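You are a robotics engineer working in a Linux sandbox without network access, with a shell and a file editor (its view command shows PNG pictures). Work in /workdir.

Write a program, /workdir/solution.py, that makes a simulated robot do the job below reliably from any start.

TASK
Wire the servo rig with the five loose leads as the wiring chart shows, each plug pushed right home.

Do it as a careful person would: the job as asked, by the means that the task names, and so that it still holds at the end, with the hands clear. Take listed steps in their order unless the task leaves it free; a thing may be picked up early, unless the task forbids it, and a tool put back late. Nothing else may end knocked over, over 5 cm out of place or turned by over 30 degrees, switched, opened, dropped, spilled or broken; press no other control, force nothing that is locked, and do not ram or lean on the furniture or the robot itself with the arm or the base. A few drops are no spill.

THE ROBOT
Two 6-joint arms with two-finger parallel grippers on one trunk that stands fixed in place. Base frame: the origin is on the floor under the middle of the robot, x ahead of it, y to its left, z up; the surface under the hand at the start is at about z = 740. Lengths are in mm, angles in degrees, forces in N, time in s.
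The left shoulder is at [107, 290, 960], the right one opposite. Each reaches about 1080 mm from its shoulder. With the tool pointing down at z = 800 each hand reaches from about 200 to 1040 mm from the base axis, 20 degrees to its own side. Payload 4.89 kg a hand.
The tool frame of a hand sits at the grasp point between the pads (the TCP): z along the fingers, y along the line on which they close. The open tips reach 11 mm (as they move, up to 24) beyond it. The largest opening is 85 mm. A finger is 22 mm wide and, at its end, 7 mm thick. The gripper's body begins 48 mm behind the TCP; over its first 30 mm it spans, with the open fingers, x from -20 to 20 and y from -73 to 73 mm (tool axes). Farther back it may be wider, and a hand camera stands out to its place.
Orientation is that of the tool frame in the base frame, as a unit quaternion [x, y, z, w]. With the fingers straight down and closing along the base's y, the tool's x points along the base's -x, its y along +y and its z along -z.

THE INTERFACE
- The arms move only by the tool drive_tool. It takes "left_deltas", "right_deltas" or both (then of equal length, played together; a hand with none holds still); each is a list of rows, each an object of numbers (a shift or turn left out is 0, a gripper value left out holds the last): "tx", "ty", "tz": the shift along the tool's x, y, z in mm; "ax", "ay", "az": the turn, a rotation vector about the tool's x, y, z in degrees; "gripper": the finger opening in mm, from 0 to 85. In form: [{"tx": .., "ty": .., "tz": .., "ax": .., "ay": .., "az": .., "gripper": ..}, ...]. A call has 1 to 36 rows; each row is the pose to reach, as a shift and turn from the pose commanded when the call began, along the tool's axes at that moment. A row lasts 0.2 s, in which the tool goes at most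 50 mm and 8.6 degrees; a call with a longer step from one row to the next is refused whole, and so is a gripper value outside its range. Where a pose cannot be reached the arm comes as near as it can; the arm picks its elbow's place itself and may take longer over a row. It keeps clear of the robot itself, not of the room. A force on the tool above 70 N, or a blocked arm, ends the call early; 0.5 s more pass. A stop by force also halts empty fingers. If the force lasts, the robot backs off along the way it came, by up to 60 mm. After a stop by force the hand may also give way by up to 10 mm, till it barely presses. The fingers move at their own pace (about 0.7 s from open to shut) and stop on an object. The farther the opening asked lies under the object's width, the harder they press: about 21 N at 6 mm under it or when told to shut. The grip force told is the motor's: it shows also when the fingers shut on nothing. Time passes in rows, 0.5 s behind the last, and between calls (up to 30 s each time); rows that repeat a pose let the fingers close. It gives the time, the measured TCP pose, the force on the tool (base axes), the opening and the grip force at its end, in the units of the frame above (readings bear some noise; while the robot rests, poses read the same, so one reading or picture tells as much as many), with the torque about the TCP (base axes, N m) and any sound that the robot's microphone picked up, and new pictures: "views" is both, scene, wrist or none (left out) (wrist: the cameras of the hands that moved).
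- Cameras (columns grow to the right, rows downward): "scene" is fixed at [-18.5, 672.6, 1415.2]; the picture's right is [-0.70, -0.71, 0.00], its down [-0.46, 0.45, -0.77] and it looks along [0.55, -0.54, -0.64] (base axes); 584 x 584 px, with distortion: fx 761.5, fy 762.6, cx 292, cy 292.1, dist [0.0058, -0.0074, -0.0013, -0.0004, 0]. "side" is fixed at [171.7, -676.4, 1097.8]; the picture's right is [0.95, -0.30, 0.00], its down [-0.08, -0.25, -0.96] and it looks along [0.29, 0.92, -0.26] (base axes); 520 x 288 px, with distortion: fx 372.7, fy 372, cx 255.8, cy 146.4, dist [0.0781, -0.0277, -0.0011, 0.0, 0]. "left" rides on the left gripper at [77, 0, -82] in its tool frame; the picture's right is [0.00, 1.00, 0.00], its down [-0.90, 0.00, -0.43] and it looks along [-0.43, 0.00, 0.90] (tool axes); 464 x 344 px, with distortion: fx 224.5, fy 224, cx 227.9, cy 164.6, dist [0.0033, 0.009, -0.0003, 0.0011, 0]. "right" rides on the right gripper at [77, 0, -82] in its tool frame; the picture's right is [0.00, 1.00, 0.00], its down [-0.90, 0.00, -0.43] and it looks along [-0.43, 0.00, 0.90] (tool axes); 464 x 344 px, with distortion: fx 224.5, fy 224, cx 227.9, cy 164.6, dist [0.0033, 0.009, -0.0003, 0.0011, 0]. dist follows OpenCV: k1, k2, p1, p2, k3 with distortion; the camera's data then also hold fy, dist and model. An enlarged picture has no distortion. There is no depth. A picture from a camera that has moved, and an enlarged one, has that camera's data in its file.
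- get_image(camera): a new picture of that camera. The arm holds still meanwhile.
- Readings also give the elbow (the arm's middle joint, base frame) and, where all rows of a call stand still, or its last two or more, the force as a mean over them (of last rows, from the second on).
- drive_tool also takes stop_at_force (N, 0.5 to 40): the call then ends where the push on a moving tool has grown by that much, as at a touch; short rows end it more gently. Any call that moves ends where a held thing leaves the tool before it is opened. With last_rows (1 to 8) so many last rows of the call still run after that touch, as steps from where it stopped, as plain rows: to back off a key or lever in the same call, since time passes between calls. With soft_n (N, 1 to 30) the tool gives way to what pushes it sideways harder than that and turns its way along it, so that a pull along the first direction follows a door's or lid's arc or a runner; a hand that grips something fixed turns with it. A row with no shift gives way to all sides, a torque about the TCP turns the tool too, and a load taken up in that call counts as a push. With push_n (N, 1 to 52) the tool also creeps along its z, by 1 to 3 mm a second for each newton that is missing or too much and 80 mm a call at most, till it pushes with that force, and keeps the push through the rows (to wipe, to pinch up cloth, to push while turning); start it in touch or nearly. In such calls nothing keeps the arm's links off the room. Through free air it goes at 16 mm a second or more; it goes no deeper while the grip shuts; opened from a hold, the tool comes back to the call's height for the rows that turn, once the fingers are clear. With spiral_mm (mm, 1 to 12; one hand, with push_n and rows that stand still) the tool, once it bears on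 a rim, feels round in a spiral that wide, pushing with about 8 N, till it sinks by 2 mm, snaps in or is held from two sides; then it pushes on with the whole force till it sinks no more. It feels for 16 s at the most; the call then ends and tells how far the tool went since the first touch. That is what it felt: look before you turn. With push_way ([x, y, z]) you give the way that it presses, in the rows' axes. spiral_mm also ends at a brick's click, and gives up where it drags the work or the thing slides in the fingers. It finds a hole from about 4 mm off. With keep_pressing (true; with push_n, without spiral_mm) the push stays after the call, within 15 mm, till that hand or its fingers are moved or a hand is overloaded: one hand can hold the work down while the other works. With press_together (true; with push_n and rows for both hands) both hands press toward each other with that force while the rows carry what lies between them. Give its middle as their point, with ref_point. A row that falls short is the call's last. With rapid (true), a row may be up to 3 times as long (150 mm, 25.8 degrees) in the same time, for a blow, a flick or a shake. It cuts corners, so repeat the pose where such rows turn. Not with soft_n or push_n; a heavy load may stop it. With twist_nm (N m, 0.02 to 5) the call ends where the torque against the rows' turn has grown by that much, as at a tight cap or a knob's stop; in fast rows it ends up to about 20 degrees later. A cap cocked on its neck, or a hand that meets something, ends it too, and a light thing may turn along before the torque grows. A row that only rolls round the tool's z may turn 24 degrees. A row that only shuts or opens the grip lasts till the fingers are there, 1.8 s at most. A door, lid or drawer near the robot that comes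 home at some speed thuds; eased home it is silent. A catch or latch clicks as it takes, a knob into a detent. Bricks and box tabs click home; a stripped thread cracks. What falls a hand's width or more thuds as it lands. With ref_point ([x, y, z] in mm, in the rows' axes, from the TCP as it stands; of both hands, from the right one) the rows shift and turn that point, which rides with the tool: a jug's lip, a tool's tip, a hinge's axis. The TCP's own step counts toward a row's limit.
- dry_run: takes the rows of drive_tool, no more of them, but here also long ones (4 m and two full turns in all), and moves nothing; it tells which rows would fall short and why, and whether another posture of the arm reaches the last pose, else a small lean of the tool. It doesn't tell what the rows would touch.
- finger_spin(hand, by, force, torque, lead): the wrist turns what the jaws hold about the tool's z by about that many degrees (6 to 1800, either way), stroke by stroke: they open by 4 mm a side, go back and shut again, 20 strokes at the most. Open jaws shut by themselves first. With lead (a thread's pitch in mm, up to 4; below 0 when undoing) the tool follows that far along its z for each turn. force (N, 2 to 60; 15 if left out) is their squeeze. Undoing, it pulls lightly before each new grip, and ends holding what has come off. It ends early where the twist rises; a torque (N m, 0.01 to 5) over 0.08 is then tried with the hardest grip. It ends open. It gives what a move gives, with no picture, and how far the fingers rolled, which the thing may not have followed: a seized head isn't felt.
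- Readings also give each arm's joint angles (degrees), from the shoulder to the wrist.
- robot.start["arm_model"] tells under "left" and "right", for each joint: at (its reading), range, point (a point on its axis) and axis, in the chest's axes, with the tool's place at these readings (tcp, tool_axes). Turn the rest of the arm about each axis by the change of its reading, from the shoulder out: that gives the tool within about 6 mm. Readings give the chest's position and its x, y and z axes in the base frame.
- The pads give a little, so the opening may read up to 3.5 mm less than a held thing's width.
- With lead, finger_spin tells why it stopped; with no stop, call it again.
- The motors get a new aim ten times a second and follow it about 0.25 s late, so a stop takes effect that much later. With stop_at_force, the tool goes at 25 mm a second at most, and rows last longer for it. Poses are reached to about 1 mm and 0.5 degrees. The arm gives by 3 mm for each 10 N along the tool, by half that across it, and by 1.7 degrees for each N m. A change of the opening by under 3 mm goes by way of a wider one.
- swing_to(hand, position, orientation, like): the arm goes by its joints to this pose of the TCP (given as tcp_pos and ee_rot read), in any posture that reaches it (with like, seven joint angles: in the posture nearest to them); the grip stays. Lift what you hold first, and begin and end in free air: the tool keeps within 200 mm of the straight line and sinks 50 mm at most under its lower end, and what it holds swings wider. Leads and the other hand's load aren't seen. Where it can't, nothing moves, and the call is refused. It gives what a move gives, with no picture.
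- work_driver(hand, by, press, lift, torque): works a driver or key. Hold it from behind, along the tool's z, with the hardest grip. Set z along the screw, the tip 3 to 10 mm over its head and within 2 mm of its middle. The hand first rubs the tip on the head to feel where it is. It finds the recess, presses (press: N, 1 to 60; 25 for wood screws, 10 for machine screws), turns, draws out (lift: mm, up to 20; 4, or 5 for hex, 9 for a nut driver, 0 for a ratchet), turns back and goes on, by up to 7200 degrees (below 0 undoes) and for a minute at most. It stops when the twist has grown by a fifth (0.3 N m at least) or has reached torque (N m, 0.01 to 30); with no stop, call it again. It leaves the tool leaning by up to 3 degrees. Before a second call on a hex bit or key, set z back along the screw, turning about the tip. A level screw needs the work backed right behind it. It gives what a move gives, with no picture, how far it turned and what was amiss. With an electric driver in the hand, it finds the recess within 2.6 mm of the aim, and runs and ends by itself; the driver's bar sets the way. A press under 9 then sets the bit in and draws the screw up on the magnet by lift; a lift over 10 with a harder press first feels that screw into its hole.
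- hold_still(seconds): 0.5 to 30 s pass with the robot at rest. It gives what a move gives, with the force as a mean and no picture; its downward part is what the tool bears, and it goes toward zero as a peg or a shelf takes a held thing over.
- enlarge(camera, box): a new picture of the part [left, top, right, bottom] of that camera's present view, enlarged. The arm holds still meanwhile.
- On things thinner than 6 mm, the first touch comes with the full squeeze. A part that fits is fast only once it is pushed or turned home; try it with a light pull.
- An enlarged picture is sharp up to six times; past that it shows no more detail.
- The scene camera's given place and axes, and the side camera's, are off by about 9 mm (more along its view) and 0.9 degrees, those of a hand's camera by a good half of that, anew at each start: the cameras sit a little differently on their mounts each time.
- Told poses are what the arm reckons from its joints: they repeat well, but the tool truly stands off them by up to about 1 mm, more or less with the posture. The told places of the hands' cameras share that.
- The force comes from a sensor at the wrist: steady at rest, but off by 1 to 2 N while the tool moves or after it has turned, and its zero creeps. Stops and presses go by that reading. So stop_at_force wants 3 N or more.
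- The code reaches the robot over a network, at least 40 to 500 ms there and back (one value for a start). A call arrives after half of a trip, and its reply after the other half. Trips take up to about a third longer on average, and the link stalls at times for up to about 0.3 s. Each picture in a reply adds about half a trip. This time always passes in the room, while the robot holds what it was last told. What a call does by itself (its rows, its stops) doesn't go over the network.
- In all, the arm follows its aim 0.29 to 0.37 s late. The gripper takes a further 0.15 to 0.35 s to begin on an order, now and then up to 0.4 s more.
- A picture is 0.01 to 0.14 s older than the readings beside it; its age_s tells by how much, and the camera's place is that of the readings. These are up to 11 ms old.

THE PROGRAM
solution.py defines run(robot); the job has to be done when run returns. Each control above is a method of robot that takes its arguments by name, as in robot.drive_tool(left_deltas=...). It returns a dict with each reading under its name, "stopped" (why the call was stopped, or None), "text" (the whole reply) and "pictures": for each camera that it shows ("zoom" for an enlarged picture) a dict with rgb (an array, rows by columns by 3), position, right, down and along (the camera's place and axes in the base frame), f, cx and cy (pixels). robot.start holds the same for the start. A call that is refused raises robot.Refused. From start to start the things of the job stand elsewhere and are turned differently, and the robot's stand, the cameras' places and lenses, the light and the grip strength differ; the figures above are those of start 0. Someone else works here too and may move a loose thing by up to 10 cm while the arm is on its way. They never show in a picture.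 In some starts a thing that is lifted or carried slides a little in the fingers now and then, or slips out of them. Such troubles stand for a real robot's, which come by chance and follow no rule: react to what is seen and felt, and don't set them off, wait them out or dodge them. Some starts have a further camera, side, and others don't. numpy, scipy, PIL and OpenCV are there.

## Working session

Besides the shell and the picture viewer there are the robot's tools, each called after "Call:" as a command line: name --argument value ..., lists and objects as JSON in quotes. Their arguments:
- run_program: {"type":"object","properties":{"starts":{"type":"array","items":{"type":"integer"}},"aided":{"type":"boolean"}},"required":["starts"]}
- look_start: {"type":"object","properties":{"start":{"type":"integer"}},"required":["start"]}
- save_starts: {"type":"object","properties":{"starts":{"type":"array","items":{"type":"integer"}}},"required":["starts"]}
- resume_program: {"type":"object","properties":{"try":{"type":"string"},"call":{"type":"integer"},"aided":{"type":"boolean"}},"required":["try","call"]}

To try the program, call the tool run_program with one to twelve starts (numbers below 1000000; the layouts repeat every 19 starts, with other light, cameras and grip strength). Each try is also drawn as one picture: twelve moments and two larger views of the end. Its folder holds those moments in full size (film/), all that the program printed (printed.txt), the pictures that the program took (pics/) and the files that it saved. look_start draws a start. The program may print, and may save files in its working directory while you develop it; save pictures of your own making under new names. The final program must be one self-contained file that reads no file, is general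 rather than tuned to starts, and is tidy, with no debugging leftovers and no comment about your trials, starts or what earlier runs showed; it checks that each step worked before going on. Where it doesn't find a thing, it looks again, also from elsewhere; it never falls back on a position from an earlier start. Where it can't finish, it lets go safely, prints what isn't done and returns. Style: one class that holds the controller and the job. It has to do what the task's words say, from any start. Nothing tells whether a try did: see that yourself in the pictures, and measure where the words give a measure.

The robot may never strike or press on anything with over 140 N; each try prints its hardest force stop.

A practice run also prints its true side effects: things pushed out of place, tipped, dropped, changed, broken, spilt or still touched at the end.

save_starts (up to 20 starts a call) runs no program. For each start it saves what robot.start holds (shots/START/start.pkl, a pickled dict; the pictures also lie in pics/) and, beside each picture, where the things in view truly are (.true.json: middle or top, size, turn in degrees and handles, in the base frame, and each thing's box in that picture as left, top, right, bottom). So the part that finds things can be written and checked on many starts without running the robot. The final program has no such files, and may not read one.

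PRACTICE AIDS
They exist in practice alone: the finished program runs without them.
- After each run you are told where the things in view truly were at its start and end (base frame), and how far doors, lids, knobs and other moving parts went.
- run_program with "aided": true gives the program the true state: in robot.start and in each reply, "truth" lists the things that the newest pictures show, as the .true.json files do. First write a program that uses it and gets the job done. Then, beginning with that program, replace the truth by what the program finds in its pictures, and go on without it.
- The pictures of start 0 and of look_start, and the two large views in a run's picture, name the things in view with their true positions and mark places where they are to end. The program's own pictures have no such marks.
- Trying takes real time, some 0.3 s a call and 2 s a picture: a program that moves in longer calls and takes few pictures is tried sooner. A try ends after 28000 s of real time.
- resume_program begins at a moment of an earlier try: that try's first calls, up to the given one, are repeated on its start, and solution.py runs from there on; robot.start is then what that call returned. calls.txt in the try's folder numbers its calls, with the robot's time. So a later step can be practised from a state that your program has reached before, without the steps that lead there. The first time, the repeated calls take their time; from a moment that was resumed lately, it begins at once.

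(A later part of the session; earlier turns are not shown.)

```bash
cd /workdir && cat src/30_plan.py src/50_ctl.py
```

```text
# ---------------------------------------------------------------- room for the hand

def home_pose(socket):
    return np.array([-BODY[0] / 2, SOCKETS[socket][0], SOCKET_HEIGHT, 0.0, 0.0])


def home_boot(socket):
    return home_pose(socket)[:2] + [BOOT_END, 0]


def distances(points, others):
    """Level distances from each of some points to each of some others."""
    return cdist(points[:, :2], others[:, :2])


def cable_heights(ends, count):
    """How high two plugs hold up the points of the cable between them."""
    reach = np.arange(count) * TRACE_STEP
    height = np.full(count, CABLE_RADIUS)
    for end, distance in zip(ends, (reach, reach[::-1])):
        rise = end.pose[2] - CABLE_RADIUS
        share = np.minimum(distance / (45.0 * rise ** 0.25), 1)
        height += rise * (1 - share) ** 3 * (1 + 3 * share)
    return height


def cable_points(top, lead):
    """A traced cable's points in space."""
    height = cable_heights(lead.ends, len(lead.course))
    share = (top.place[2] - height) / (top.place[2] - top.z)
    return np.c_[top.place[:2] + (lead.course - top.place[:2]) * share[:, None], height]


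def from_end(lead, end):
    """The same lead, told from this end on."""
    return lead if end == 0 else changed(lead, ends=lead.ends[::-1], points=lead.points[::-1])


def ends_in(lead):
    return sum(end.socket is not None for end in lead.ends)


def plug_tops(plug):
    """Points (x, y, top) that cover a plug from its boot to its tip."""
    tip = BODY[0] / 2 + TIP_LENGTH[plug.colour]
    body = [(x, y, 7.0) for x in np.linspace(-11.2, 11.2, 7) for y in (-6.2, -2, 2, 6.2)]
    ends = [(x, y, 4.0) for x in (-21, -16, 16, tip - 3) for y in (-2.2, 2.2)]
    return plug.pose[:3] + np.array(body + ends) @ plug_axes(plug.pose[3]).T


def lead_tops(lead):
    return np.vstack([lead.points + [0, 0, CABLE_RADIUS]] + [plug_tops(end) for end in lead.ends])


def rig_tops():
    face = [(1.8, y, 58.0) for y in np.arange(-380.0, 380.0, 4)]
    board = [(-0.2, y, 8.0) for y in np.arange(-400.0, 400.0, 4)]
    button = np.c_[LANDMARKS[0][1][:2] + 18 * direction(np.arange(0, 360, 20.0)), np.full(18, 84)]
    return np.vstack([face, board, button])


def lies_on(other, lead):
    """Whether another lead's cable was seen to pass over this one's cable or plugs anywhere."""
    crossings, count = ndimage.label(cdist(other.course, lead.course) < 2.9, np.ones((3, 3)))
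    places = [np.nonzero(crossings == k + 1) for k in range(count)]
    on_plugs = [other.glow[distances(other.points, plug_tops(end)).min(1) < 2.9]
                for end in lead.ends]
    return (any(other.glow[theirs].min() > lead.glow[mine].min() for theirs, mine in places)
            or any(len(glow) and glow.min() > 0.3 for glow in on_plugs))


def draped_tops(other, lead):
    """The tops of another lead, with its cable raised wherever it may lie across this one."""
    below, tops, count = lead_tops(lead), lead_tops(other), len(other.points)
    if other.number not in lead.under:
        return tops
    below = below[below[:, 2] < 16]
    humps = np.where(distances(other.points, below) < 2.9, below[:, 2], 0).max(1) + 2 * CABLE_RADIUS
    apart = abs(np.arange(count)[:, None] - np.arange(count)) * TRACE_STEP
    tops[:count, 2] = np.maximum(tops[:count, 2], (humps - 0.2 * apart).max(1))
    return tops


def own_tops(lead):
    """What the hand may meet at a lead's first plug, apart from other leads."""
    return np.vstack([rig_tops(), lead.points[6:] + [0, 0, CABLE_RADIUS], plug_tops(lead.ends[1])])


def clearance(tops, grip):
    """How far the open hand stays from the points that reach up to its parts."""
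    local = (tops[:, :2] - grip.place[:2]) @ turn("z", grip.heading)[:2, :2]
    least = 100.0
    for back, front, side, bottom in HAND_OUTLINE:
        tall = local[tops[:, 2] > grip.place[2] + bottom - 0.5]
        beyond = np.c_[np.maximum(back - tall[:, 0], tall[:, 0] - front),
                       abs(tall[:, 1]) - side - grip.opening / 2]
        gaps = np.linalg.norm(np.maximum(beyond, 0), axis=1) + np.minimum(beyond.max(1), 0)
        least = min(least, gaps.min(initial=np.inf) - CABLE_RADIUS)
    return least


def trouble(room, doubt):
    """From 0 with ample room to BLOCKED with none, where places are known to within doubt."""
    return BLOCKED * np.exp(-max(room + 1, 0) / doubt)


def body_grip(pose, back=3.0, lift=2.0, opening=24.0):
    """A grip this far behind a plug's middle, with the fingertips this far over its underside."""
    place = np.r_[pose[:2] - back * direction(pose[3]), pose[2] - BODY[2] / 2 + lift]
    return SimpleNamespace(place=place, heading=pose[3], back=back, lift=lift, opening=opening)


def best_grip(tops, pose, doubt=2.0):
    """The grip on a plug's body that is firmest and has most room, with its cost."""
    best = SimpleNamespace(cost=np.inf)
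    tops = tops[np.linalg.norm(tops[:, :2] - pose[:2], axis=1) < 130]
    for back, lift, opening in itertools.product((3, 5.5, 8), (2.0, 5.2), (28, 22)):
        cost = 0.2 * (back - 3) + 0.3 * (lift - 2) + 0.1 * (28 - opening)
        if cost < best.cost:
            grip = body_grip(pose, back, lift, opening)
            grip.room = clearance(tops, grip)
            grip.cost = cost + trouble(grip.room, doubt)
            best = min(best, grip, key=lambda choice: choice.cost)
    return best


def snags(lead, other):
    """For each point of a lead, the trouble that comes of its passing there under another.

    With its plugs on either side of the other's loop, it hooks that loop when it is lifted, and
    has to be long enough for the way round it, though the crossing gives towards the sockets.
    """
    crossing = distances(lead.points, other.points).min(1) < 2.9
    crossing[0] |= distances(plug_tops(lead.ends[0]), other.points).min() < 2.9
    crossing[int(0.6 * len(crossing)) * (other.number in lead.under):] = False
    boots = np.array([home_boot(end.goal) for end in lead.ends])
    way = (distances(lead.points, boots).sum(1) + distances(other.points, boots).sum(1).min()) / 2
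    tight = np.clip(1 + (way - CABLE_LENGTH[lead.colour]) / 60, 0, 1)
    loop = other.points[:, :2].astype(np.float32)
    inside = all(cv2.pointPolygonTest(loop, (min(end.pose[0], -45.0), end.pose[1]), True) > 10
                 for end in lead.ends)
    return crossing * (1.5 + BLOCKED * tight * (0.1, 0.4, 0.9)[0 if inside else ends_in(other)])


def crosses_itself(lead):
    return np.triu(distances(lead.points, lead.points) < 2.9, 10).any()


# ---------------------------------------------------------------- the order of the work

def assign_sockets(leads):
    """Give every plug its socket, so that the leads move least and need not cross themselves."""
    def way(plug, socket):
        if plug.socket is not None:
            return 0.0 if plug.socket == socket else 1e4
        return np.linalg.norm(plug.pose[:2] - home_pose(socket)[:2]) ** 2 / 100

    def best_way(lead, left, right):
        natural = (left, right) if lead.turn > 0 else (right, left)
        return min((extra + sum(map(way, lead.ends, sockets)), sockets)
                   for extra, sockets in ((0, natural), (1500, natural[::-1])))

    for colour in TIP_LENGTH:
        group = [lead for lead in leads if lead.colour == colour]
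        rows = [row[1:] for row in CHART if row[0] == colour]
        choices = [[best_way(lead, *row) for lead, row in zip(group, order)]
                   for order in itertools.permutations(rows)]
        for lead, (_, sockets) in zip(group, min(choices, key=lambda c: sum(w for w, _ in c))):
            for end, socket in zip(lead.ends, sockets):
                end.goal = socket


def moved(lead, pose, socket=None):
    """How a lead will lie with its first plug at a pose: the cable is a spring that drags."""
    plug, partner = lead.ends
    pieces = 15
    lengths = np.r_[np.full(pieces, CABLE_LENGTH[lead.colour] / pieces), -BOOT_END]
    before = resample(lead.points, pieces + 1)[:, :2]
    now = np.r_[wrap(plug.pose[3]) + 180, bearing(np.diff(before, axis=0)), partner.pose[3]]
    now = np.unwrap(now, period=360)
    drag = np.minimum(np.linspace(0, 2, pieces + 1), 1)[:, None] ** 2 / 160
    slide, swivel = (0.5, 1.0) if partner.socket else (16.0, 40.0)

    def course(headings):
        steps = np.vstack([BOOT_END * direction(pose[3]), lengths[:, None] * direction(headings)])
        return pose[:2] + np.cumsum(steps, 0)

    def strain(headings):
        nodes = course(headings)
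        return np.r_[(np.diff(headings, prepend=pose[3] + 180) - np.diff(now)) / 10,
                     (drag * (nodes[:-1] - before)).ravel(), (nodes[-1] - partner.pose[:2]) / slide,
                     (headings[-1] - now[-1]) / swivel]

    headings = least_squares(strain, now[1:], method="lm", ftol=1e-4).x
    nodes = course(headings)
    ends = [changed(plug, pose=pose, socket=socket),
            changed(partner, pose=np.r_[nodes[-1], partner.pose[2], wrap(headings[-1]), 0])]
    points = resample(nodes[:-1], len(lead.points))
    return changed(lead, ends=ends, points=np.c_[points, cable_heights(ends, len(points))])


def plugged_in(lead, end):
    """How a lead will lie with this end in its socket."""
    goal = lead.ends[end].goal
    return from_end(moved(from_end(lead, end), home_pose(goal), goal), end)


def carry_height(lead, place):
    """Low, but as high as the cable allows where it would else sweep another lead's plug along."""
    partner = lead.ends[1]
    swept = cv2.convexHull(np.vstack([lead.points, lead.wired.points])[:, :2].astype(np.float32))
    in_the_way = any(cv2.pointPolygonTest(swept, tuple(plug.pose[:2]), True) > -20
                     for other in lead.others for plug in other.ends if not plug.socket)
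    slack = (0.75 * CABLE_LENGTH[lead.colour]) ** 2 - np.sum((place[:2] - partner.pose[:2]) ** 2)
    highest = 200 if partner.socket and in_the_way else 80
    return np.clip(SOCKET_HEIGHT + np.sqrt(max(slack, 0)), 80, highest)


def spot_cost(lead, tops, pose):
    """How bad a place this is for a lead's first plug, among things with these tops."""
    plug, partner = lead.ends
    span = np.linalg.norm(pose[:2] - partner.pose[:2]) / CABLE_LENGTH[lead.colour]
    margin = min(pose[0] - TABLE_EDGE - 30, 430 - abs(pose[1]))
    return (trouble(clearance(tops, body_grip(pose, opening=28)), 12) + 3 * trouble(margin, 15)
            + trouble(WRIST_RANGE - abs(wrap(pose[3])), 25) + 25 * max(0, 0.25 - span)
            + 40 * max(0, span - 0.75) + np.linalg.norm(pose[:2] - home_boot(plug.goal)) / 150)


def spot_tops(lead):
    """What a lead's first plug has to keep clear of, now and once the rig is wired."""
    leads = lead.others + [each.wired for each in lead.others + [lead]]
    return np.vstack([rig_tops(), plug_tops(lead.ends[1])] + [lead_tops(each) for each in leads])


def free_spots(lead):
    """Poses on the table for a lead's first plug, well apart and the best first."""
    plug, partner = lead.ends
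    side, tops = np.sign(SOCKETS[plug.goal][0] - SOCKETS[partner.goal][0]), spot_tops(lead)
    poses = [np.array([x, partner.pose[1] + side * gap, BODY[2] / 2, side * min(45, 0.3 * gap), 0])
             for x in range(-70, -230, -25) for gap in range(40, 221, 12)]
    spots = []
    for pose in sorted(poses, key=lambda pose: spot_cost(lead, tops, pose)):
        if all(np.linalg.norm(pose[:2] - spot[:2]) > 45 for spot in spots):
            spots.append(pose)
    return spots


def rank_steps(leads):
    """Possible steps as (cost, lead's index, end, spot), by the best order of work after each.

    With no spot, the step plugs that end in; with one, it lays the plug there to make way.
    A lead's stage is the set of its ends that will have been plugged in from now on.
    A lead that is moved is taken to come down on all others.
    """
    layouts = list(leads)

    @functools.cache
    def shape(index, stage):
        if not stage:
            return layouts[index]
        return plugged_in(shape(index, stage - {max(stage)}), max(stage))

    def foreseen(index, stage):
        return 7.0 if stage else 2.0 * (index >= len(leads))

    @functools.cache
    def alone(index, stage, end):
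        lead, after = from_end(shape(index, stage), end), shape(index, stage | {end})
        plug, partner = lead.ends
        dragged = np.linalg.norm(after.ends[1 - end].pose[:2] - partner.pose[:2])
        return (best_grip(own_tops(lead), plug.pose, 2.0 + foreseen(index, stage)).cost
                + trouble(WRIST_RANGE - abs(wrap(plug.pose[3])), 15) + dragged / 40
                + 6 * crosses_itself(after))

    @functools.cache
    def beside(index, stage, end, in_hand, other_index, other_stage):
        lead, other = from_end(shape(index, stage), end), shape(other_index, other_stage)
        if distances(lead.points, other.points).min() > 100:
            return 0.0
        if foreseen(other_index, other_stage) and not in_hand:
            lead = changed(lead, under={other.number})
        doubt = 2.0 + foreseen(index, stage) + foreseen(other_index, other_stage)
        return (best_grip(draped_tops(other, lead), lead.ends[0].pose, doubt).cost
                + snags(lead, other).max())

    @functools.cache
    def half_done(index, stage):
        return ends_in(shape(index, stage)) == 1

    def among(state, place, end, last):
        return sum(beside(*state[place], end, place == last, *other)
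                   for other in state if other != state[place])

    def steps(state, last):
        for place, (index, stage) in enumerate(state):
            for end in (0, 1):
                if end not in stage and layouts[index].ends[end].socket is None:
                    after = state[:place] + ((index, stage | {end}),) + state[place + 1:]
                    begun = sum(half_done(*pair) for pair in after)
                    cost = alone(index, stage, end) + among(state, place, end, last) + 0.5 * begun
                    yield cost + 0.95 * least(after, place), place, end, None

    @functools.cache
    def least(state, last):
        return min((step[0] for step in steps(state, last)), default=0.0)

    now = tuple((index, frozenset()) for index in range(len(leads)))
    ranked = list(steps(now, None))
    loose = len(ranked)
    for place, end in itertools.product(range(len(leads)), (0, 1)):
        lead = from_end(leads[place], end)
        hooked = sum(3 + 3 * ends_in(other) for other in lead.others if snags(lead, other).any())
        cost = ((7.0 if lead.ends[0].socket else 2.5) + hooked + among(now, place, end, None)
                + best_grip(own_tops(lead), lead.ends[0].pose).cost)
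        if cost + 0.4 * loose < least(now, None):
            for spot in free_spots(lead)[:3]:
                layouts.append(from_end(moved(lead, spot), end))
                after = now[:place] + ((len(layouts) - 1, frozenset()),) + now[place + 1:]
                ranked.append((cost + 6 * crosses_itself(layouts[-1]) + least(after, place),
                               place, end, spot))
    return ranked


# ---------------------------------------------------------------- freeing a plug

def cable_grip(lead):
    """A grip on a lead's cable, near its first plug but behind what snags it, or None."""
    points, best = lead.points, None
    fixed = np.vstack([rig_tops()] + [plug_tops(end) for end in lead.ends]
                      + [draped_tops(other, lead) for other in lead.others])
    snag = np.max([np.zeros(len(points))] + [snags(lead, other) for other in lead.others], 0)
    for k in range(4, int(0.6 * len(points))):
        far = abs(np.arange(len(points)) - k) > 7
        heading = bearing(points[k - 3] - points[k + 3])
        grip = SimpleNamespace(place=np.r_[points[k, :2], 0.0], opening=16.0, index=k,
                               heading=heading if abs(heading) < 110 else wrap(heading + 180))
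        room = clearance(np.vstack([fixed, points[far] + [0, 0, CABLE_RADIUS]]), grip)
        grip.cost = k * TRACE_STEP / 30 + trouble(room, 3) + snag[k:].max()
        if room > 0 and (best is None or grip.cost < best.cost):
            best = grip
    return best


def plan_pull(lead, grip):
    """Where to draw a gripped cable so that its plug trails out to a free spot: place and turn."""
    plug = lead.ends[0]
    start, tail = grip.place[:2], np.linalg.norm(plug.pose[:2] - grip.place[:2])
    along = bearing(lead.points[grip.index - 3] - lead.points[grip.index + 3])
    tops = np.vstack([rig_tops()] + [lead_tops(other) for other in lead.others])
    around, options = spot_tops(lead), []
    for length, swerve in itertools.product(range(40, 161, 15), range(-75, 76, 15)):
        place = start - length * direction(along + swerve)
        heading = bearing(plug.pose[:2] - place)
        pose = np.r_[place + tail * direction(heading), BODY[2] / 2, heading, 0]
        rotation = wrap(heading - along)
        way = [changed(grip, place=np.r_[start + share * (place - start), PULL_HEIGHT], opening=4,
                       heading=grip.heading + share * rotation) for share in (0.25, 0.5, 0.75, 1)]
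        crossed = distances(np.linspace(place, pose[:2], 30), tops).min() < 3
        cost = (spot_cost(lead, around, pose) + length / 80 + abs(swerve) / 60 + 4 * crossed
                + trouble(min(clearance(tops, passing) for passing in way), 3)
                + 3 * trouble(place[0] - TABLE_EDGE, 15)
                + BLOCKED * (abs(grip.heading + rotation) > WRIST_RANGE))
        options.append((cost, place, rotation))
    return min(options, key=lambda option: option[0])[1:]


class RigWiring:
    """The arms' controller and the wiring job."""

    def __init__(self, robot):
        self.robot = robot
        self.reading = dict(robot.start)
        self.aim = {hand: self.base_pose(hand) for hand in SIDES}
        self.frame = {hand: BASE_FRAME for hand in SIDES}
        self.mount = {hand: np.zeros(6) for hand in SIDES}
        self.heard = ""
        self.hand = "left"
        self.leads = []
        self.seated = {}
        self.sitting_out = set()
        self.tries = collections.Counter()
        self.misses = collections.Counter()

    # ------------------------------------------------------------ arms

    def base_pose(self, hand):
        return (np.array(self.reading[hand + "_tcp_pos"], float),
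                Rotation.from_quat(self.reading[hand + "_ee_rot"]).as_matrix())

    def pose(self, hand):
        """The tool's measured pose in the hand's working frame."""
        (origin, axes), (place, tool) = self.frame[hand], self.base_pose(hand)
        return (place - origin) @ axes, axes.T @ tool

    def force(self, hand):
        return np.array(self.reading[hand + "_contact_force"]) @ self.frame[hand][1]

    def note(self, reply):
        self.reading.update(reply)
        self.heard += "".join(line for line in reply["text"].splitlines() if "heard" in line)
        return reply

    def rows_to(self, hand, place, axes, step):
        """Rows that lead straight from the commanded pose to a pose of the working frame."""
        origin, frame = self.frame[hand]
        start, tool = self.aim[hand]
        shift = (origin + frame @ place - start) @ tool
        rotation = Rotation.from_matrix(tool.T @ frame @ axes).as_rotvec(degrees=True)
        count = int(max(1, np.ceil(np.linalg.norm(shift) / step),
                        np.ceil(np.linalg.norm(rotation) / 8.0)))
        return [np.r_[shift, rotation] * (k + 1) / count for k in range(count)]

    def play(self, hand, rows, grip=None, **options):
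        """Run rows of shift and turn, and keep track of the commanded pose."""
        fingers = {} if grip is None else {"gripper": grip}
        deltas = [dict(zip(("tx", "ty", "tz", "ax", "ay", "az"), map(float, row)), **fingers)
                  for row in rows]
        reply = self.note(self.robot.drive_tool(**{hand + "_deltas": deltas}, **options))
        start, tool = self.aim[hand]
        self.aim[hand] = (start + tool @ rows[-1][:3],
                          tool @ Rotation.from_rotvec(rows[-1][3:], degrees=True).as_matrix())
        if reply["stopped"]:
            self.aim[hand] = self.base_pose(hand)
        return not reply["stopped"]

    def move(self, hand, place, axes=None, grip=None, step=45.0, rest=0, **options):
        """Go straight through free air; tells whether the tool got there."""
        place = np.array(place, float)
        axes = self.pose(hand)[1] if axes is None else axes
        while True:
            rows = self.rows_to(hand, place, axes, step)
            rows += rows[-1:] * rest
            if not self.play(hand, rows[:36], grip, **options):
                return False
            if len(rows) <= 36:
                break
        (aimed, aimed_axes), (actual, actual_axes) = self.aim[hand], self.base_pose(hand)
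        twist = Rotation.from_matrix(aimed_axes.T @ actual_axes).as_rotvec()
        arrived = np.linalg.norm(actual - aimed) < 4 and np.linalg.norm(twist) < 0.04
        trust = 0.25 if arrived else 1.0
        self.aim[hand] = (aimed + trust * (actual - aimed),
                          aimed_axes @ Rotation.from_rotvec(trust * twist).as_matrix())
        return arrived

    def grip(self, hand, opening):
        self.play(hand, [np.zeros(6)], opening)
        return self.reading[hand + "_width"]

    # ------------------------------------------------------------ cameras

    def snapshot(self, hand, box=None):
        """A view of the hand's camera, as told, in the base frame."""
        if box is None:
            return make_view(self.note(self.robot.get_image(camera=hand))["pictures"][hand])
        reply = self.robot.enlarge(camera=hand, box=[int(edge) for edge in box])
        return make_view(self.note(reply)["pictures"]["zoom"])

    def look(self, hand, box=None):
        """A view in the rig's frame, with the camera's mounting error taken out."""
        return reframe(self.snapshot(hand, box), *self.frame[hand], self.mount[hand])

    def point_camera(self, hand, target, axes, distance):
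        place = target - axes @ (distance * CAMERA_AXIS + CAMERA_PLACE)
        return self.move(hand, place, axes, grip=85, rest=1)

    # ------------------------------------------------------------ finding the rig

    def park(self, hand):
        self.move(hand, (-170, 550 * SIDES[hand], 300), tool_axes())

    def use(self, hand):
        """Bring a hand into play and put the other one out of its way."""
        if self.hand != hand:
            self.park(self.hand)
            self.hand = hand

    def find_rig(self):
        """Find the rig and calibrate both hands on it, from further places if need be."""
        views = [make_view(self.robot.start["pictures"][hand]) for hand in SIDES]
        for x, y, z in ((480, 280, 1120), (400, 200, 1180), (560, 380, 1150), (330, 330, 1100)) * 2:
            rough_pose = locate_rig(views)
            if rough_pose is not None:
                self.frame = {hand: rig_frame(rough_pose) for hand in SIDES}
                if self.calibrate("right", rough_pose) and self.calibrate("left", rough_pose):
                    return True
                self.park(self.hand)
                self.frame, views = {hand: BASE_FRAME for hand in SIDES}, []
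            for hand, side in SIDES.items():
                self.move(hand, (x, side * y, z), tool_axes(), grip=85)
            views += [self.snapshot(hand) for hand in SIDES]
        return False

    def calibrate(self, hand, rough_pose):
        """Fit the rig's pose and the camera's mounting to views of the sockets."""
        middle, outer, inner = {"left": (110, 285, 160), "right": (-205, -270, -10)}[hand]
        outlooks = [(middle, 0, 25, 0, 230), (outer, 0, 12, 0, 210), (middle, 0, 15, 50, 250),
                    (middle, 0, 15, -50, 250), (inner, 0, 38, 0, 250), (middle, 30, 25, 0, 230),
                    (middle, -30, 25, 0, 230), (outer, 0, 32, 0, 250)]
        state, sightings = np.r_[rough_pose, np.zeros(6)], []

        def sight(view, reach):
            return view, find_mouths(reframe(view, *rig_frame(state[:4]), state[4:]), reach)

        self.use(hand)
        for along, yaw, tilt, spin, distance in outlooks:
            self.frame[hand] = rig_frame(state[:4])
            self.point_camera(hand, np.array([0, along, SOCKET_HEIGHT]),
                              tool_axes(yaw, tilt, spin), distance)
            settled = sum(len(mouths) > 1 for _, mouths in sightings) >= 3
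            sightings.append(sight(self.snapshot(hand, (122, 85, 334, 244)), 7 if settled else 16))
            state, _ = adjust(sightings, state, rough_pose)
        sightings = [sight(view, 2.5) for view, _ in sightings]
        state, misses = adjust(sightings, state, rough_pose)
        self.frame[hand], self.mount[hand] = rig_frame(state[:4]), state[4:]
        return sum(len(mouths) > 1 for _, mouths in sightings) >= 5 and np.median(misses) < 0.5
```

```bash
cd /workdir && cat src/60_job.py; cat debug.py; cat mk.sh
```

```text
    # ------------------------------------------------------------ surveying

    def survey_from(self, outlook):
        """The leads that one outlook shows, and how sure that is."""
        self.move(self.hand, outlook, tool_axes(), rest=1)
        views = [self.look(self.hand, box) for box in ((0, 14, 248, 200), (216, 14, 464, 200))]
        top = top_view(views, np.arange(-400.0, 30), np.arange(-520.0, 520), 4.0)
        masks = {colour: colour_mask(top.rgb, colour) * (top.xs[:, None] < -2) for colour in HANDS}
        for socket, colour in list(self.seated.items()):
            if shortfall(top, masks[colour], home_pose(socket)) > 4.5:
                self.check_socket(socket)
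        leads, sureness = [], np.inf
        for colour, mask in masks.items():
            count = 2 * sum(row[0] == colour for row in CHART)
            plugs = [SimpleNamespace(colour=colour, pose=home_pose(socket), socket=socket)
                     for socket in self.seated if self.seated[socket] == colour]
            plugs += [SimpleNamespace(colour=colour, pose=pose, socket=None)
                      for pose in find_plugs(top, mask, count - len(plugs), plugs)]
            if len(plugs) == count:
                earlier = [lead for lead in self.leads if lead.colour == colour]
                found, margin = trace_leads(top, masks, colour, plugs, earlier)
                unwired = [lead for lead in found if ends_in(lead) < 2]
                sureness = min([sureness, margin] + [90 - lead.cost for lead in unwired])
                if margin < 25 or max(l.cost for l in found) > 60: print("survey:", colour, "margin", round(min(margin, 999)), [round(l.cost) for l in found])  #D
                leads += found
            else: print("survey:", colour, len(plugs), "plugs")  #D
        assign_sockets(leads)
        for number, lead in enumerate(leads):
            lead.number, lead.glow = number, cable_glow(top, lead)
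            lead.points = cable_points(top, lead)
        for lead in leads:
            lead.others = [other for other in leads if other is not lead]
            lead.under = {other.number for other in lead.others if lies_on(other, lead)}
            lead.wired = plugged_in(plugged_in(lead, 0), 1)
        return leads, sureness

    def survey(self):
        """Find the leads, from more outlooks while some are missing or in doubt."""
        findings = []
        for outlook in ((-213, 0, 398), (-190, 130, 420), (-190, -130, 420), (-260, 0, 450)):
            leads, sureness = self.survey_from(outlook)
            findings.append((len(leads), sureness, leads))
            if len(leads) == len(CHART) and sureness > 12:
                break
        self.leads = max(findings, key=lambda finding: finding[:2])[2]

    def check_socket(self, socket):
        """Look closely at a socket and note whether its plug is home, sits out or is gone."""
        home, colour = home_pose(socket), SOCKET_COLOURS[socket]
        self.use(HANDS[colour])
        self.move(self.hand, home[:3] + [-3, 0, 88], tool_axes(), step=30)
        view = self.look(self.hand, HOVER_BOX)
        out = shortfall(view, colour_mask(balance(view.rgb), colour), home)
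        print("  check", socket, round(out, 1))  #D
        self.seated.pop(socket, None)
        self.sitting_out.discard(socket)
        if out < 9:
            self.seated[socket] = colour
            if out > 1.9:
                self.sitting_out.add(socket)

    # ------------------------------------------------------------ handling a plug

    def width(self):
        return self.reading[self.hand + "_width"]

    def settle(self, place, axes, **options):
        """Go to a pose and take out what the joints' friction leaves of the way."""
        if not self.move(self.hand, place, axes, rest=1, **options):
            return False
        miss = place - self.pose(self.hand)[0]
        if np.linalg.norm(miss) > 0.5:
            self.move(self.hand, place + miss, axes, rest=1)
        return True

    def hover(self, grip):
        """Open the fingers over a grip; gives the view of what lies below them."""
        self.move(self.hand, grip.place + 95 * UP, tool_axes(grip.heading), grip.opening, rest=1)
        view = self.look(self.hand, HOVER_BOX)
        return changed(view, rgb=balance(view.rgb))

    def reach_down(self, grip):
        """Lower the open fingers to a grip; tells whether nothing was in their way."""
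        place, axes = grip.place + FINGER_REACH * UP, tool_axes(grip.heading)
        if not self.settle(place + 22 * UP, axes, step=15, stop_at_force=10):
            return False
        self.move(self.hand, place, axes, step=4, rest=1, stop_at_force=8)
        print("  down", np.round(self.pose(self.hand)[0] - place, 1), np.round(self.force(self.hand), 1))  #D
        return self.pose(self.hand)[0][2] < place[2] + 2.5

    def pick(self, plug, grip):
        """Grip a plug; gives where its middle is from the TCP, ahead and up, or None."""
        self.misses[plug.goal] += 1
        view = self.hover(grip)
        mask = colour_mask(view.rgb, plug.colour)
        pose, cover = (fit_seated(view, mask, plug.pose) if plug.socket
                       else fit_plug(view, mask, plug.pose, (3, 3, 0, 8, 0)))
        print("  hover", np.round(pose - plug.pose, 1), round(cover, 2))  #D
        if cover < 0.6 or np.linalg.norm(pose[:2] - plug.pose[:2]) > 10:
            return None
        if not self.reach_down(body_grip(pose, grip.back, grip.lift, grip.opening)):
            return None
        width = self.grip(self.hand, 0)
        print("  width", width)  #D
        if not (13 < width < 17.5 or abs(width - np.hypot(*BODY[1:])) < 0.8):
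            return None
        self.misses[plug.goal] = 0
        offset = pose[:3] - self.pose(self.hand)[0]
        return np.array([offset[:2] @ direction(pose[3]), 0, offset[2] + (width < 15)])

    def seen_in_hand(self, plug, held):
        """How far ahead of the TCP the held plug's middle appears."""
        place, tool = self.pose(self.hand)
        view = reframe(self.look(self.hand, GRIP_BOX), place, tool @ tool_axes().T)
        pose, cover = fit_plug(view, colour_mask(view.rgb, plug.colour), np.r_[held, 0, 0],
                               (3, 1, 0, 2, 0))
        return pose[0] if cover > 0.5 else np.nan

    def carry(self, lead, place, heading):
        """Lift a lead's held plug clear of the others and bring the TCP over a place."""
        hand, (start, tool) = self.hand, self.pose(self.hand)
        if carry_height(lead, place) > 80: print("  high")  #D
        lifted = (min(start[0], -40), start[1], carry_height(lead, start))
        over = (*place[:2], carry_height(lead, place))
        return (self.move(hand, (*start[:2], max(start[2], 45)), tool, step=10)
                and self.move(hand, lifted, tool, step=20)
                and self.move(hand, over, tool_axes(heading), step=25))

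    def bring_to_socket(self, lead, held):
        """Carry the held plug to just before its socket; tells whether it is held as it was."""
        plug = lead.ends[0]
        at_first = self.seen_in_hand(plug, held)
        before = home_pose(plug.goal)[:3] - held - [TIP_LENGTH[plug.colour] + 12, 0, 0]
        if not (self.carry(lead, before, 0) and self.settle(before, tool_axes(), step=12)):
            print("  not carried", self.reading["stopped"], self.width())  #D
            return False
        slide = self.seen_in_hand(plug, held) - at_first
        print("  slide", round(slide, 1), np.round(self.force(self.hand), 1))  #D
        return -1.3 < slide < 2.2

    def insert(self, plug, held):
        """Push the held plug into its socket from just before it; tells whether it went home."""
        hand, axes, tip = self.hand, tool_axes(), TIP_LENGTH[plug.colour]
        home = home_pose(plug.goal)[:3] - held
        origin, frame = self.frame[hand]
        line = (self.aim[hand][0] - origin) @ frame
        self.heard = ""

        def push_to(depth, step):
            self.move(hand, (home[0] + depth, *line[1:]), axes, step=step, rest=1)
            print("  push", depth, np.round(self.pose(hand)[0] - home, 1), np.round(self.force(hand), 1), self.heard)  #D
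            return home - self.pose(hand)[0]

        if push_to(7 - tip, 4)[0] > tip - 2.5:
            self.play(hand, [np.zeros(6)] * 3, push_n=16, spiral_mm=5, push_way=[-1, 0, 0])
            self.aim[hand], line = self.base_pose(hand), self.pose(hand)[0]
            print("  spiral", np.round(line - home, 1), self.heard)  #D
            if home[0] - line[0] > tip - 4:
                return False
        short = push_to(6.5, 3)
        self.move(hand, self.pose(hand)[0] - [0.5, 0, 0], axes, rest=1)
        return short[0] < 2.0 if "snap" in self.heard else np.linalg.norm(short) < 1.2

    def lay_down(self, lead, spot, held):
        """Take the held plug away from the sockets and lower it on a spot, or where it gets to."""
        place, axes = self.pose(self.hand)
        if place[0] > -42 and place[2] > SOCKET_HEIGHT + 10:
            self.move(self.hand, (-48, *place[1:]), axes, step=4)
        print("  lay down at", np.round(spot))  #D
        place = spot[:3] - plug_axes(spot[3]) @ held
        if self.width() > 10 and not self.carry(lead, place, spot[3]):
            place[:2] = np.minimum(self.pose(self.hand)[0][:2], [-45, np.inf])
        if self.width() > 10:
            self.move(self.hand, place + 18 * UP, step=15)
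            self.move(self.hand, place + UP, step=4, stop_at_force=6)

    def let_go(self):
        """Open the fingers a little and go straight up."""
        if self.width() < 22:
            self.grip(self.hand, max(self.width() + 8, 14))
        place, axes = self.pose(self.hand)
        self.move(self.hand, (*place[:2], max(place[2], 118)), axes, step=20)

    def roll_over(self, lead, held):
        """Turn a gripped plug that lies on its side: by its round boot, with a lean of the hand."""
        plug, (place, tool) = lead.ends[0], self.pose(self.hand)
        heading = bearing(-tool[:, 0])
        way = np.sign((plug.pose[:2] - lead.points[12, :2]) @ direction(heading + 90))
        spot = next(spot for spot in free_spots(lead) if spot[0] < -160)
        print("  roll over", way, np.round(spot))  #D

        def lean(middle, height, yaw, roll, **options):
            axes = turn("z", yaw) @ turn("x", way * roll) @ tool_axes()
            boot = np.r_[middle[:2] - 30 * direction(yaw), height]
            return self.move(self.hand, boot - (FINGER_REACH - 2.5) * axes[:, 2], axes, **options)

        middle = place[:2] + held[0] * direction(heading)
        self.grip(self.hand, 26)
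        if (lean(middle, 10, heading, 0, step=8, stop_at_force=8)
                and lean(middle, 9, heading, -20, grip=13, rest=2, stop_at_force=10)
                and 2 < self.grip(self.hand, 0) < 10 and lean(middle, 60, heading, -20, step=10)
                and lean(spot, 60, spot[3], 0, step=20) and lean(spot, 45, spot[3], 56, step=10)):
            lean(spot, 20, spot[3], 56, step=4, stop_at_force=6)
            self.grip(self.hand, 14)
            self.play(self.hand, [np.array([0, 0, -10.0 * k, 0, 0, 0]) for k in range(1, 5)])

    # ------------------------------------------------------------ the steps

    def plug_in(self, lead, grip):
        """Push a lead's first plug home. If it slides in the fingers or sticks, it is laid down."""
        plug = lead.ends[0]
        held = self.pick(plug, grip)
        if held is None:
            return self.let_go()
        if self.width() > 17.5 or self.width() < 15 and "slot" in SOCKETS[plug.goal][1]:
            self.roll_over(lead, held)
        elif (plug.socket or self.bring_to_socket(lead, held)) and self.insert(plug, held):
            self.let_go()
            plug.pose = home_pose(plug.goal)
            return self.check_socket(plug.goal)
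        elif self.width() > 10:
            self.lay_down(lead, free_spots(lead)[0], held)
        return self.let_go()

    def lay_aside(self, lead, grip, spot):
        """Take a lead's first plug from the table, or out of a socket, and lay it on a spot."""
        held = self.pick(lead.ends[0], grip)
        if held is not None:
            self.lay_down(lead, spot, held)
        self.let_go()

    def draw_out(self, lead, grip):
        """Draw a lead's first plug by its cable from where it can't be gripped or lifted."""
        self.misses[lead.ends[0].goal] = 0
        place, rotation = plan_pull(lead, grip)
        print("  pull", grip.index, np.round(grip.place), round(grip.heading), "to", np.round(place), round(rotation))  #D
        view = self.hover(grip)
        nearby = lead.points[grip.index - 2:grip.index + 3]
        sideways = np.arange(-6, 6.1, 0.5)[:, None] * np.r_[direction(grip.heading + 90), 0]
        seen = sample(colour_mask(view.rgb, lead.colour), project(view, nearby + sideways[:, None]))
        weight = seen.mean(1) ** 2
        if weight.max() > 0.3:
            grip = changed(grip, place=grip.place + weight @ sideways / weight.sum() + 0.5 * UP)
            if self.reach_down(grip) and 1.5 < self.grip(self.hand, 0) < 5:
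                start, axes = self.pose(self.hand)
                level = FINGER_REACH + PULL_HEIGHT
                first = start[:2] + 0.25 * (place - start[:2])
                last = tool_axes(grip.heading + rotation)
                if (self.move(self.hand, (*first, level), axes, step=6)
                        and self.move(self.hand, (*place, level), last, step=8)):
                    self.move(self.hand, (*place, FINGER_REACH + 4), last, step=4, stop_at_force=6)
            print("  width", self.width())  #D
        self.let_go()

    def choices(self):
        """Steps as (lead's index, end, spot): those that mend a socket, then the cheapest first."""
        leads = self.leads
        for index, end in itertools.product(range(len(leads)), (0, 1)):
            lead = from_end(leads[index], end)
            plug = lead.ends[0]
            if plug.socket and plug.socket != plug.goal:
                yield index, end, free_spots(lead)[0]
            elif plug.socket in self.sitting_out and self.tries[plug.goal] < 6:
                yield index, end, None
        steps = [(cost + max(0, self.tries[leads[index].ends[end].goal] - 1), index, end, spot)
                 for cost, index, end, spot in rank_steps(leads)]
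        print("  ranked", [(round(float(c), 1), leads[i].ends[e].goal + ">" * (s is not None)) for c, i, e, s in sorted(steps, key=lambda step: step[0])[:3]])  #D
        for step in sorted(steps, key=lambda step: step[0]):
            yield step[1:]

    def take_step(self):
        """Do the first of the choices that has room; tells whether there was one."""
        for index, end, spot in self.choices():
            lead = from_end(self.leads[index], end)
            plug, others = lead.ends[0], lead.others
            tops = np.vstack([own_tops(lead)] + [draped_tops(other, lead) for other in others])
            grip = best_grip(tops, plug.pose)
            snag = max((snags(lead, other).max() for other in others), default=0)
            free = (grip.room > -1 and snag < 0.6 * BLOCKED and self.misses[plug.goal] < 2
                    and abs(wrap(plug.pose[3])) < WRIST_RANGE)
            print(round(self.reading["clock"]), plug.goal, ">" * (spot is not None), np.round(plug.pose[[0, 1, 3]]), "grip", grip.back, grip.lift, grip.opening, "room", round(grip.room, 1), "snag", round(snag, 1), "" if free else "NOT FREE")  #D
            pull = None if free or plug.socket else cable_grip(lead)
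            if free or pull:
                self.use(HANDS[plug.colour])
                self.tries[plug.goal] += 1
                if pull:
                    self.draw_out(lead, pull)
                elif spot is None:
                    self.plug_in(lead, grip)
                else:
                    self.lay_aside(lead, grip, spot)
                return True
        return False

    # ------------------------------------------------------------ the job

    def undone(self):
        """The chart's sockets that lack their plug, pushed home."""
        wrong = {plug.socket for lead in self.leads for plug in lead.ends if plug.socket != plug.goal}
        return [socket for socket in SOCKET_COLOURS
                if socket not in self.seated or socket in wrong | self.sitting_out]

    def wire(self):
        """Survey and act in turns, till a close look at every socket finds nothing left to do."""
        idle = 0
        for _ in range(MOST_STEPS):
            self.survey()
            if not self.undone():
                for socket in SOCKET_COLOURS:
                    self.check_socket(socket)
                if not self.undone():
                    return
            elif self.take_step():
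                idle = 0
            elif idle == 2:
                return
            else:
                idle += 1
                self.misses.clear()

    def run(self):
        try:
            if not self.find_rig():
                print("Not done: the rig was not found, and no lead is plugged in.")
                return
            self.wire()
        except self.robot.Refused as refusal:
            print("The robot refused a call:", refusal)
            self.let_go()
        self.park(self.hand)
        undone = self.undone()
        print("Not done: no plug is home in " + ", ".join(undone) + "." if undone
              else "The rig is wired as the chart shows.")


import pickle as _pk
class _Spy:
    def __init__(s,robot):
        s.r=robot; s.start=robot.start; s.Refused=robot.Refused; s.n=0; s.tag=''; s.job=None
    def __getattr__(s,name):
        f=getattr(s.r,name)
        def call(**kw):
            r=f(**kw); s.n+=1
            if r.get('stopped') and name!='dry_run':
                import sys
                fr=sys._getframe(1); names=[]
                while fr is not None and len(names)<5: names.append(fr.f_code.co_name); fr=fr.f_back
                print('STOPPED',s.n,'<'.join(names[1:]),str(r['stopped'])[:110])
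            if r.get('pictures'):
                import sys
                fr=sys._getframe(1); names=[]
                while fr is not None and len(names)<4: names.append(fr.f_code.co_name); fr=fr.f_back
                who=[n for n in names if n not in('look','snapshot','<listcomp>')][0]
                d=dict(r); d['kw']=kw; d['pictures']={k:{**p,'rgb':cv2.imencode('.png',p['rgb'])[1]} for k,p in r['pictures'].items()}
                if s.job is not None:
                    d['frame']=s.job.frame; d['mount']=s.job.mount; d['seated']=dict(s.job.seated)
                    d['reading']={k:v for k,v in s.job.reading.items() if k not in('pictures','truth')}
                _pk.dump(d,open('p%03d_%s.pkl'%(s.n,who.replace('survey_from','survey')),'wb'))
            return r
        return call


MOST_STEPS=24
def run(robot):
    global print
    import builtins
    log=open('log.txt','w')
    def print(*a):
        builtins.print(*a,file=log,flush=True)
        if str(a[0]).startswith(('Not','The')): builtins.print(*a)
    np.set_printoptions(suppress=True,precision=1)
    spy=_Spy(robot); j=RigWiring(spy); spy.job=j
    j.run()
#!/bin/bash
cd /workdir; cat src/*.py > core.py; cat core.py debug.py > solution.py; python3 -c "import core"
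```

```bash
cd /workdir && ls runs | tail -30; cat runs/021_start24/printed.txt | cut -c1-420 | head -70
```

```text
016_start16
017_start0
017_start16
017_start5
018_start1
018_start10
018_start12
018_start14
018_start16
018_start2
018_start3
018_start4
018_start6
018_start7
018_start8
018_start9
019_start10
020_start19
020_start24
020_start28
020_start29
020_start30
020_start32
020_start34
020_start35
020_start36
020_start37
020_start41
020_start50
021_start24
320 -100 {'stopped': None, 'text': 'every row is in reach', 'every row is in reach': '', 'truth': [{'name': 'yellow lead', 'centre': [312.0, 143.0, 743.0], 'corners': [[254.0, 117.0, 742.0], [387.0, 74.0, 747.0], [405.0, 183.0, 747.0], [279.0, 193.0, 742.0]], 'top_z': 747.0}, {'name': 'yellow plug', 'centre': [427.0, 179.0, 747.0], 'size': [16.0, 14.0, 48.0], 'yaw': -100.0, 'tilt': 90, 'foot_top_z': [740.0, 754.0]}, 
300 290 {'stopped': None, 'text': "left hand would fall short: row 3 (row 3: the arm would meet the robot's body; short by 6.0 mm and 0.0 degrees; no clear posture reaches the last pose from here; it does with the tool turned by [-11.0, 11.0, 0.0] degrees about the base axes)", 'left hand would fall short': "row 3 (row 3: the arm would meet the robot's body; short by 6.0 mm and 0.0 degrees; no clear posture reaches t
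765 0 [200, 200, 200, 240, 320, None, None]
765 60 [240, 240, 240, 240, 320, None, None]
765 -60 [240, 240, 240, 240, 320, None, None]
765 120 [260, 240, 240, 240, 320, None, None]
765 -120 [240, 240, 240, 240, 320, None, None]
765 170 [None, None, None, None, 320, None, None]
765 -170 [200, 200, 200, 240, 320, None, None]
{'at': [6.06, -3.15, 0.0, 101.6, 98.47, 90.0, 6.07], 'range': [[-170.0, 170.0], [-95.0, 112.0], [0.0, 0.0], [2.0, 164.0], [-66.0, 273.0], [-170.0, 170.0], [-175.0, 175.0]], 'point': [[60.0, 420.0, 0.0], [45.4, 282.8, 0.0], [45.4, 282.8, 0.0], [36.1, 415.5, 424.4], [421.6, 374.5, 366.7], [408.2, 248.2, 366.7], [507.7, 237.7, 266.8]], 'axis': [[0.0, 0.0, -1.0], [0.1056, 0.9944, 0.0], [0.0, 0.0, 0.0], [0.1056, 0.9944, 0
```

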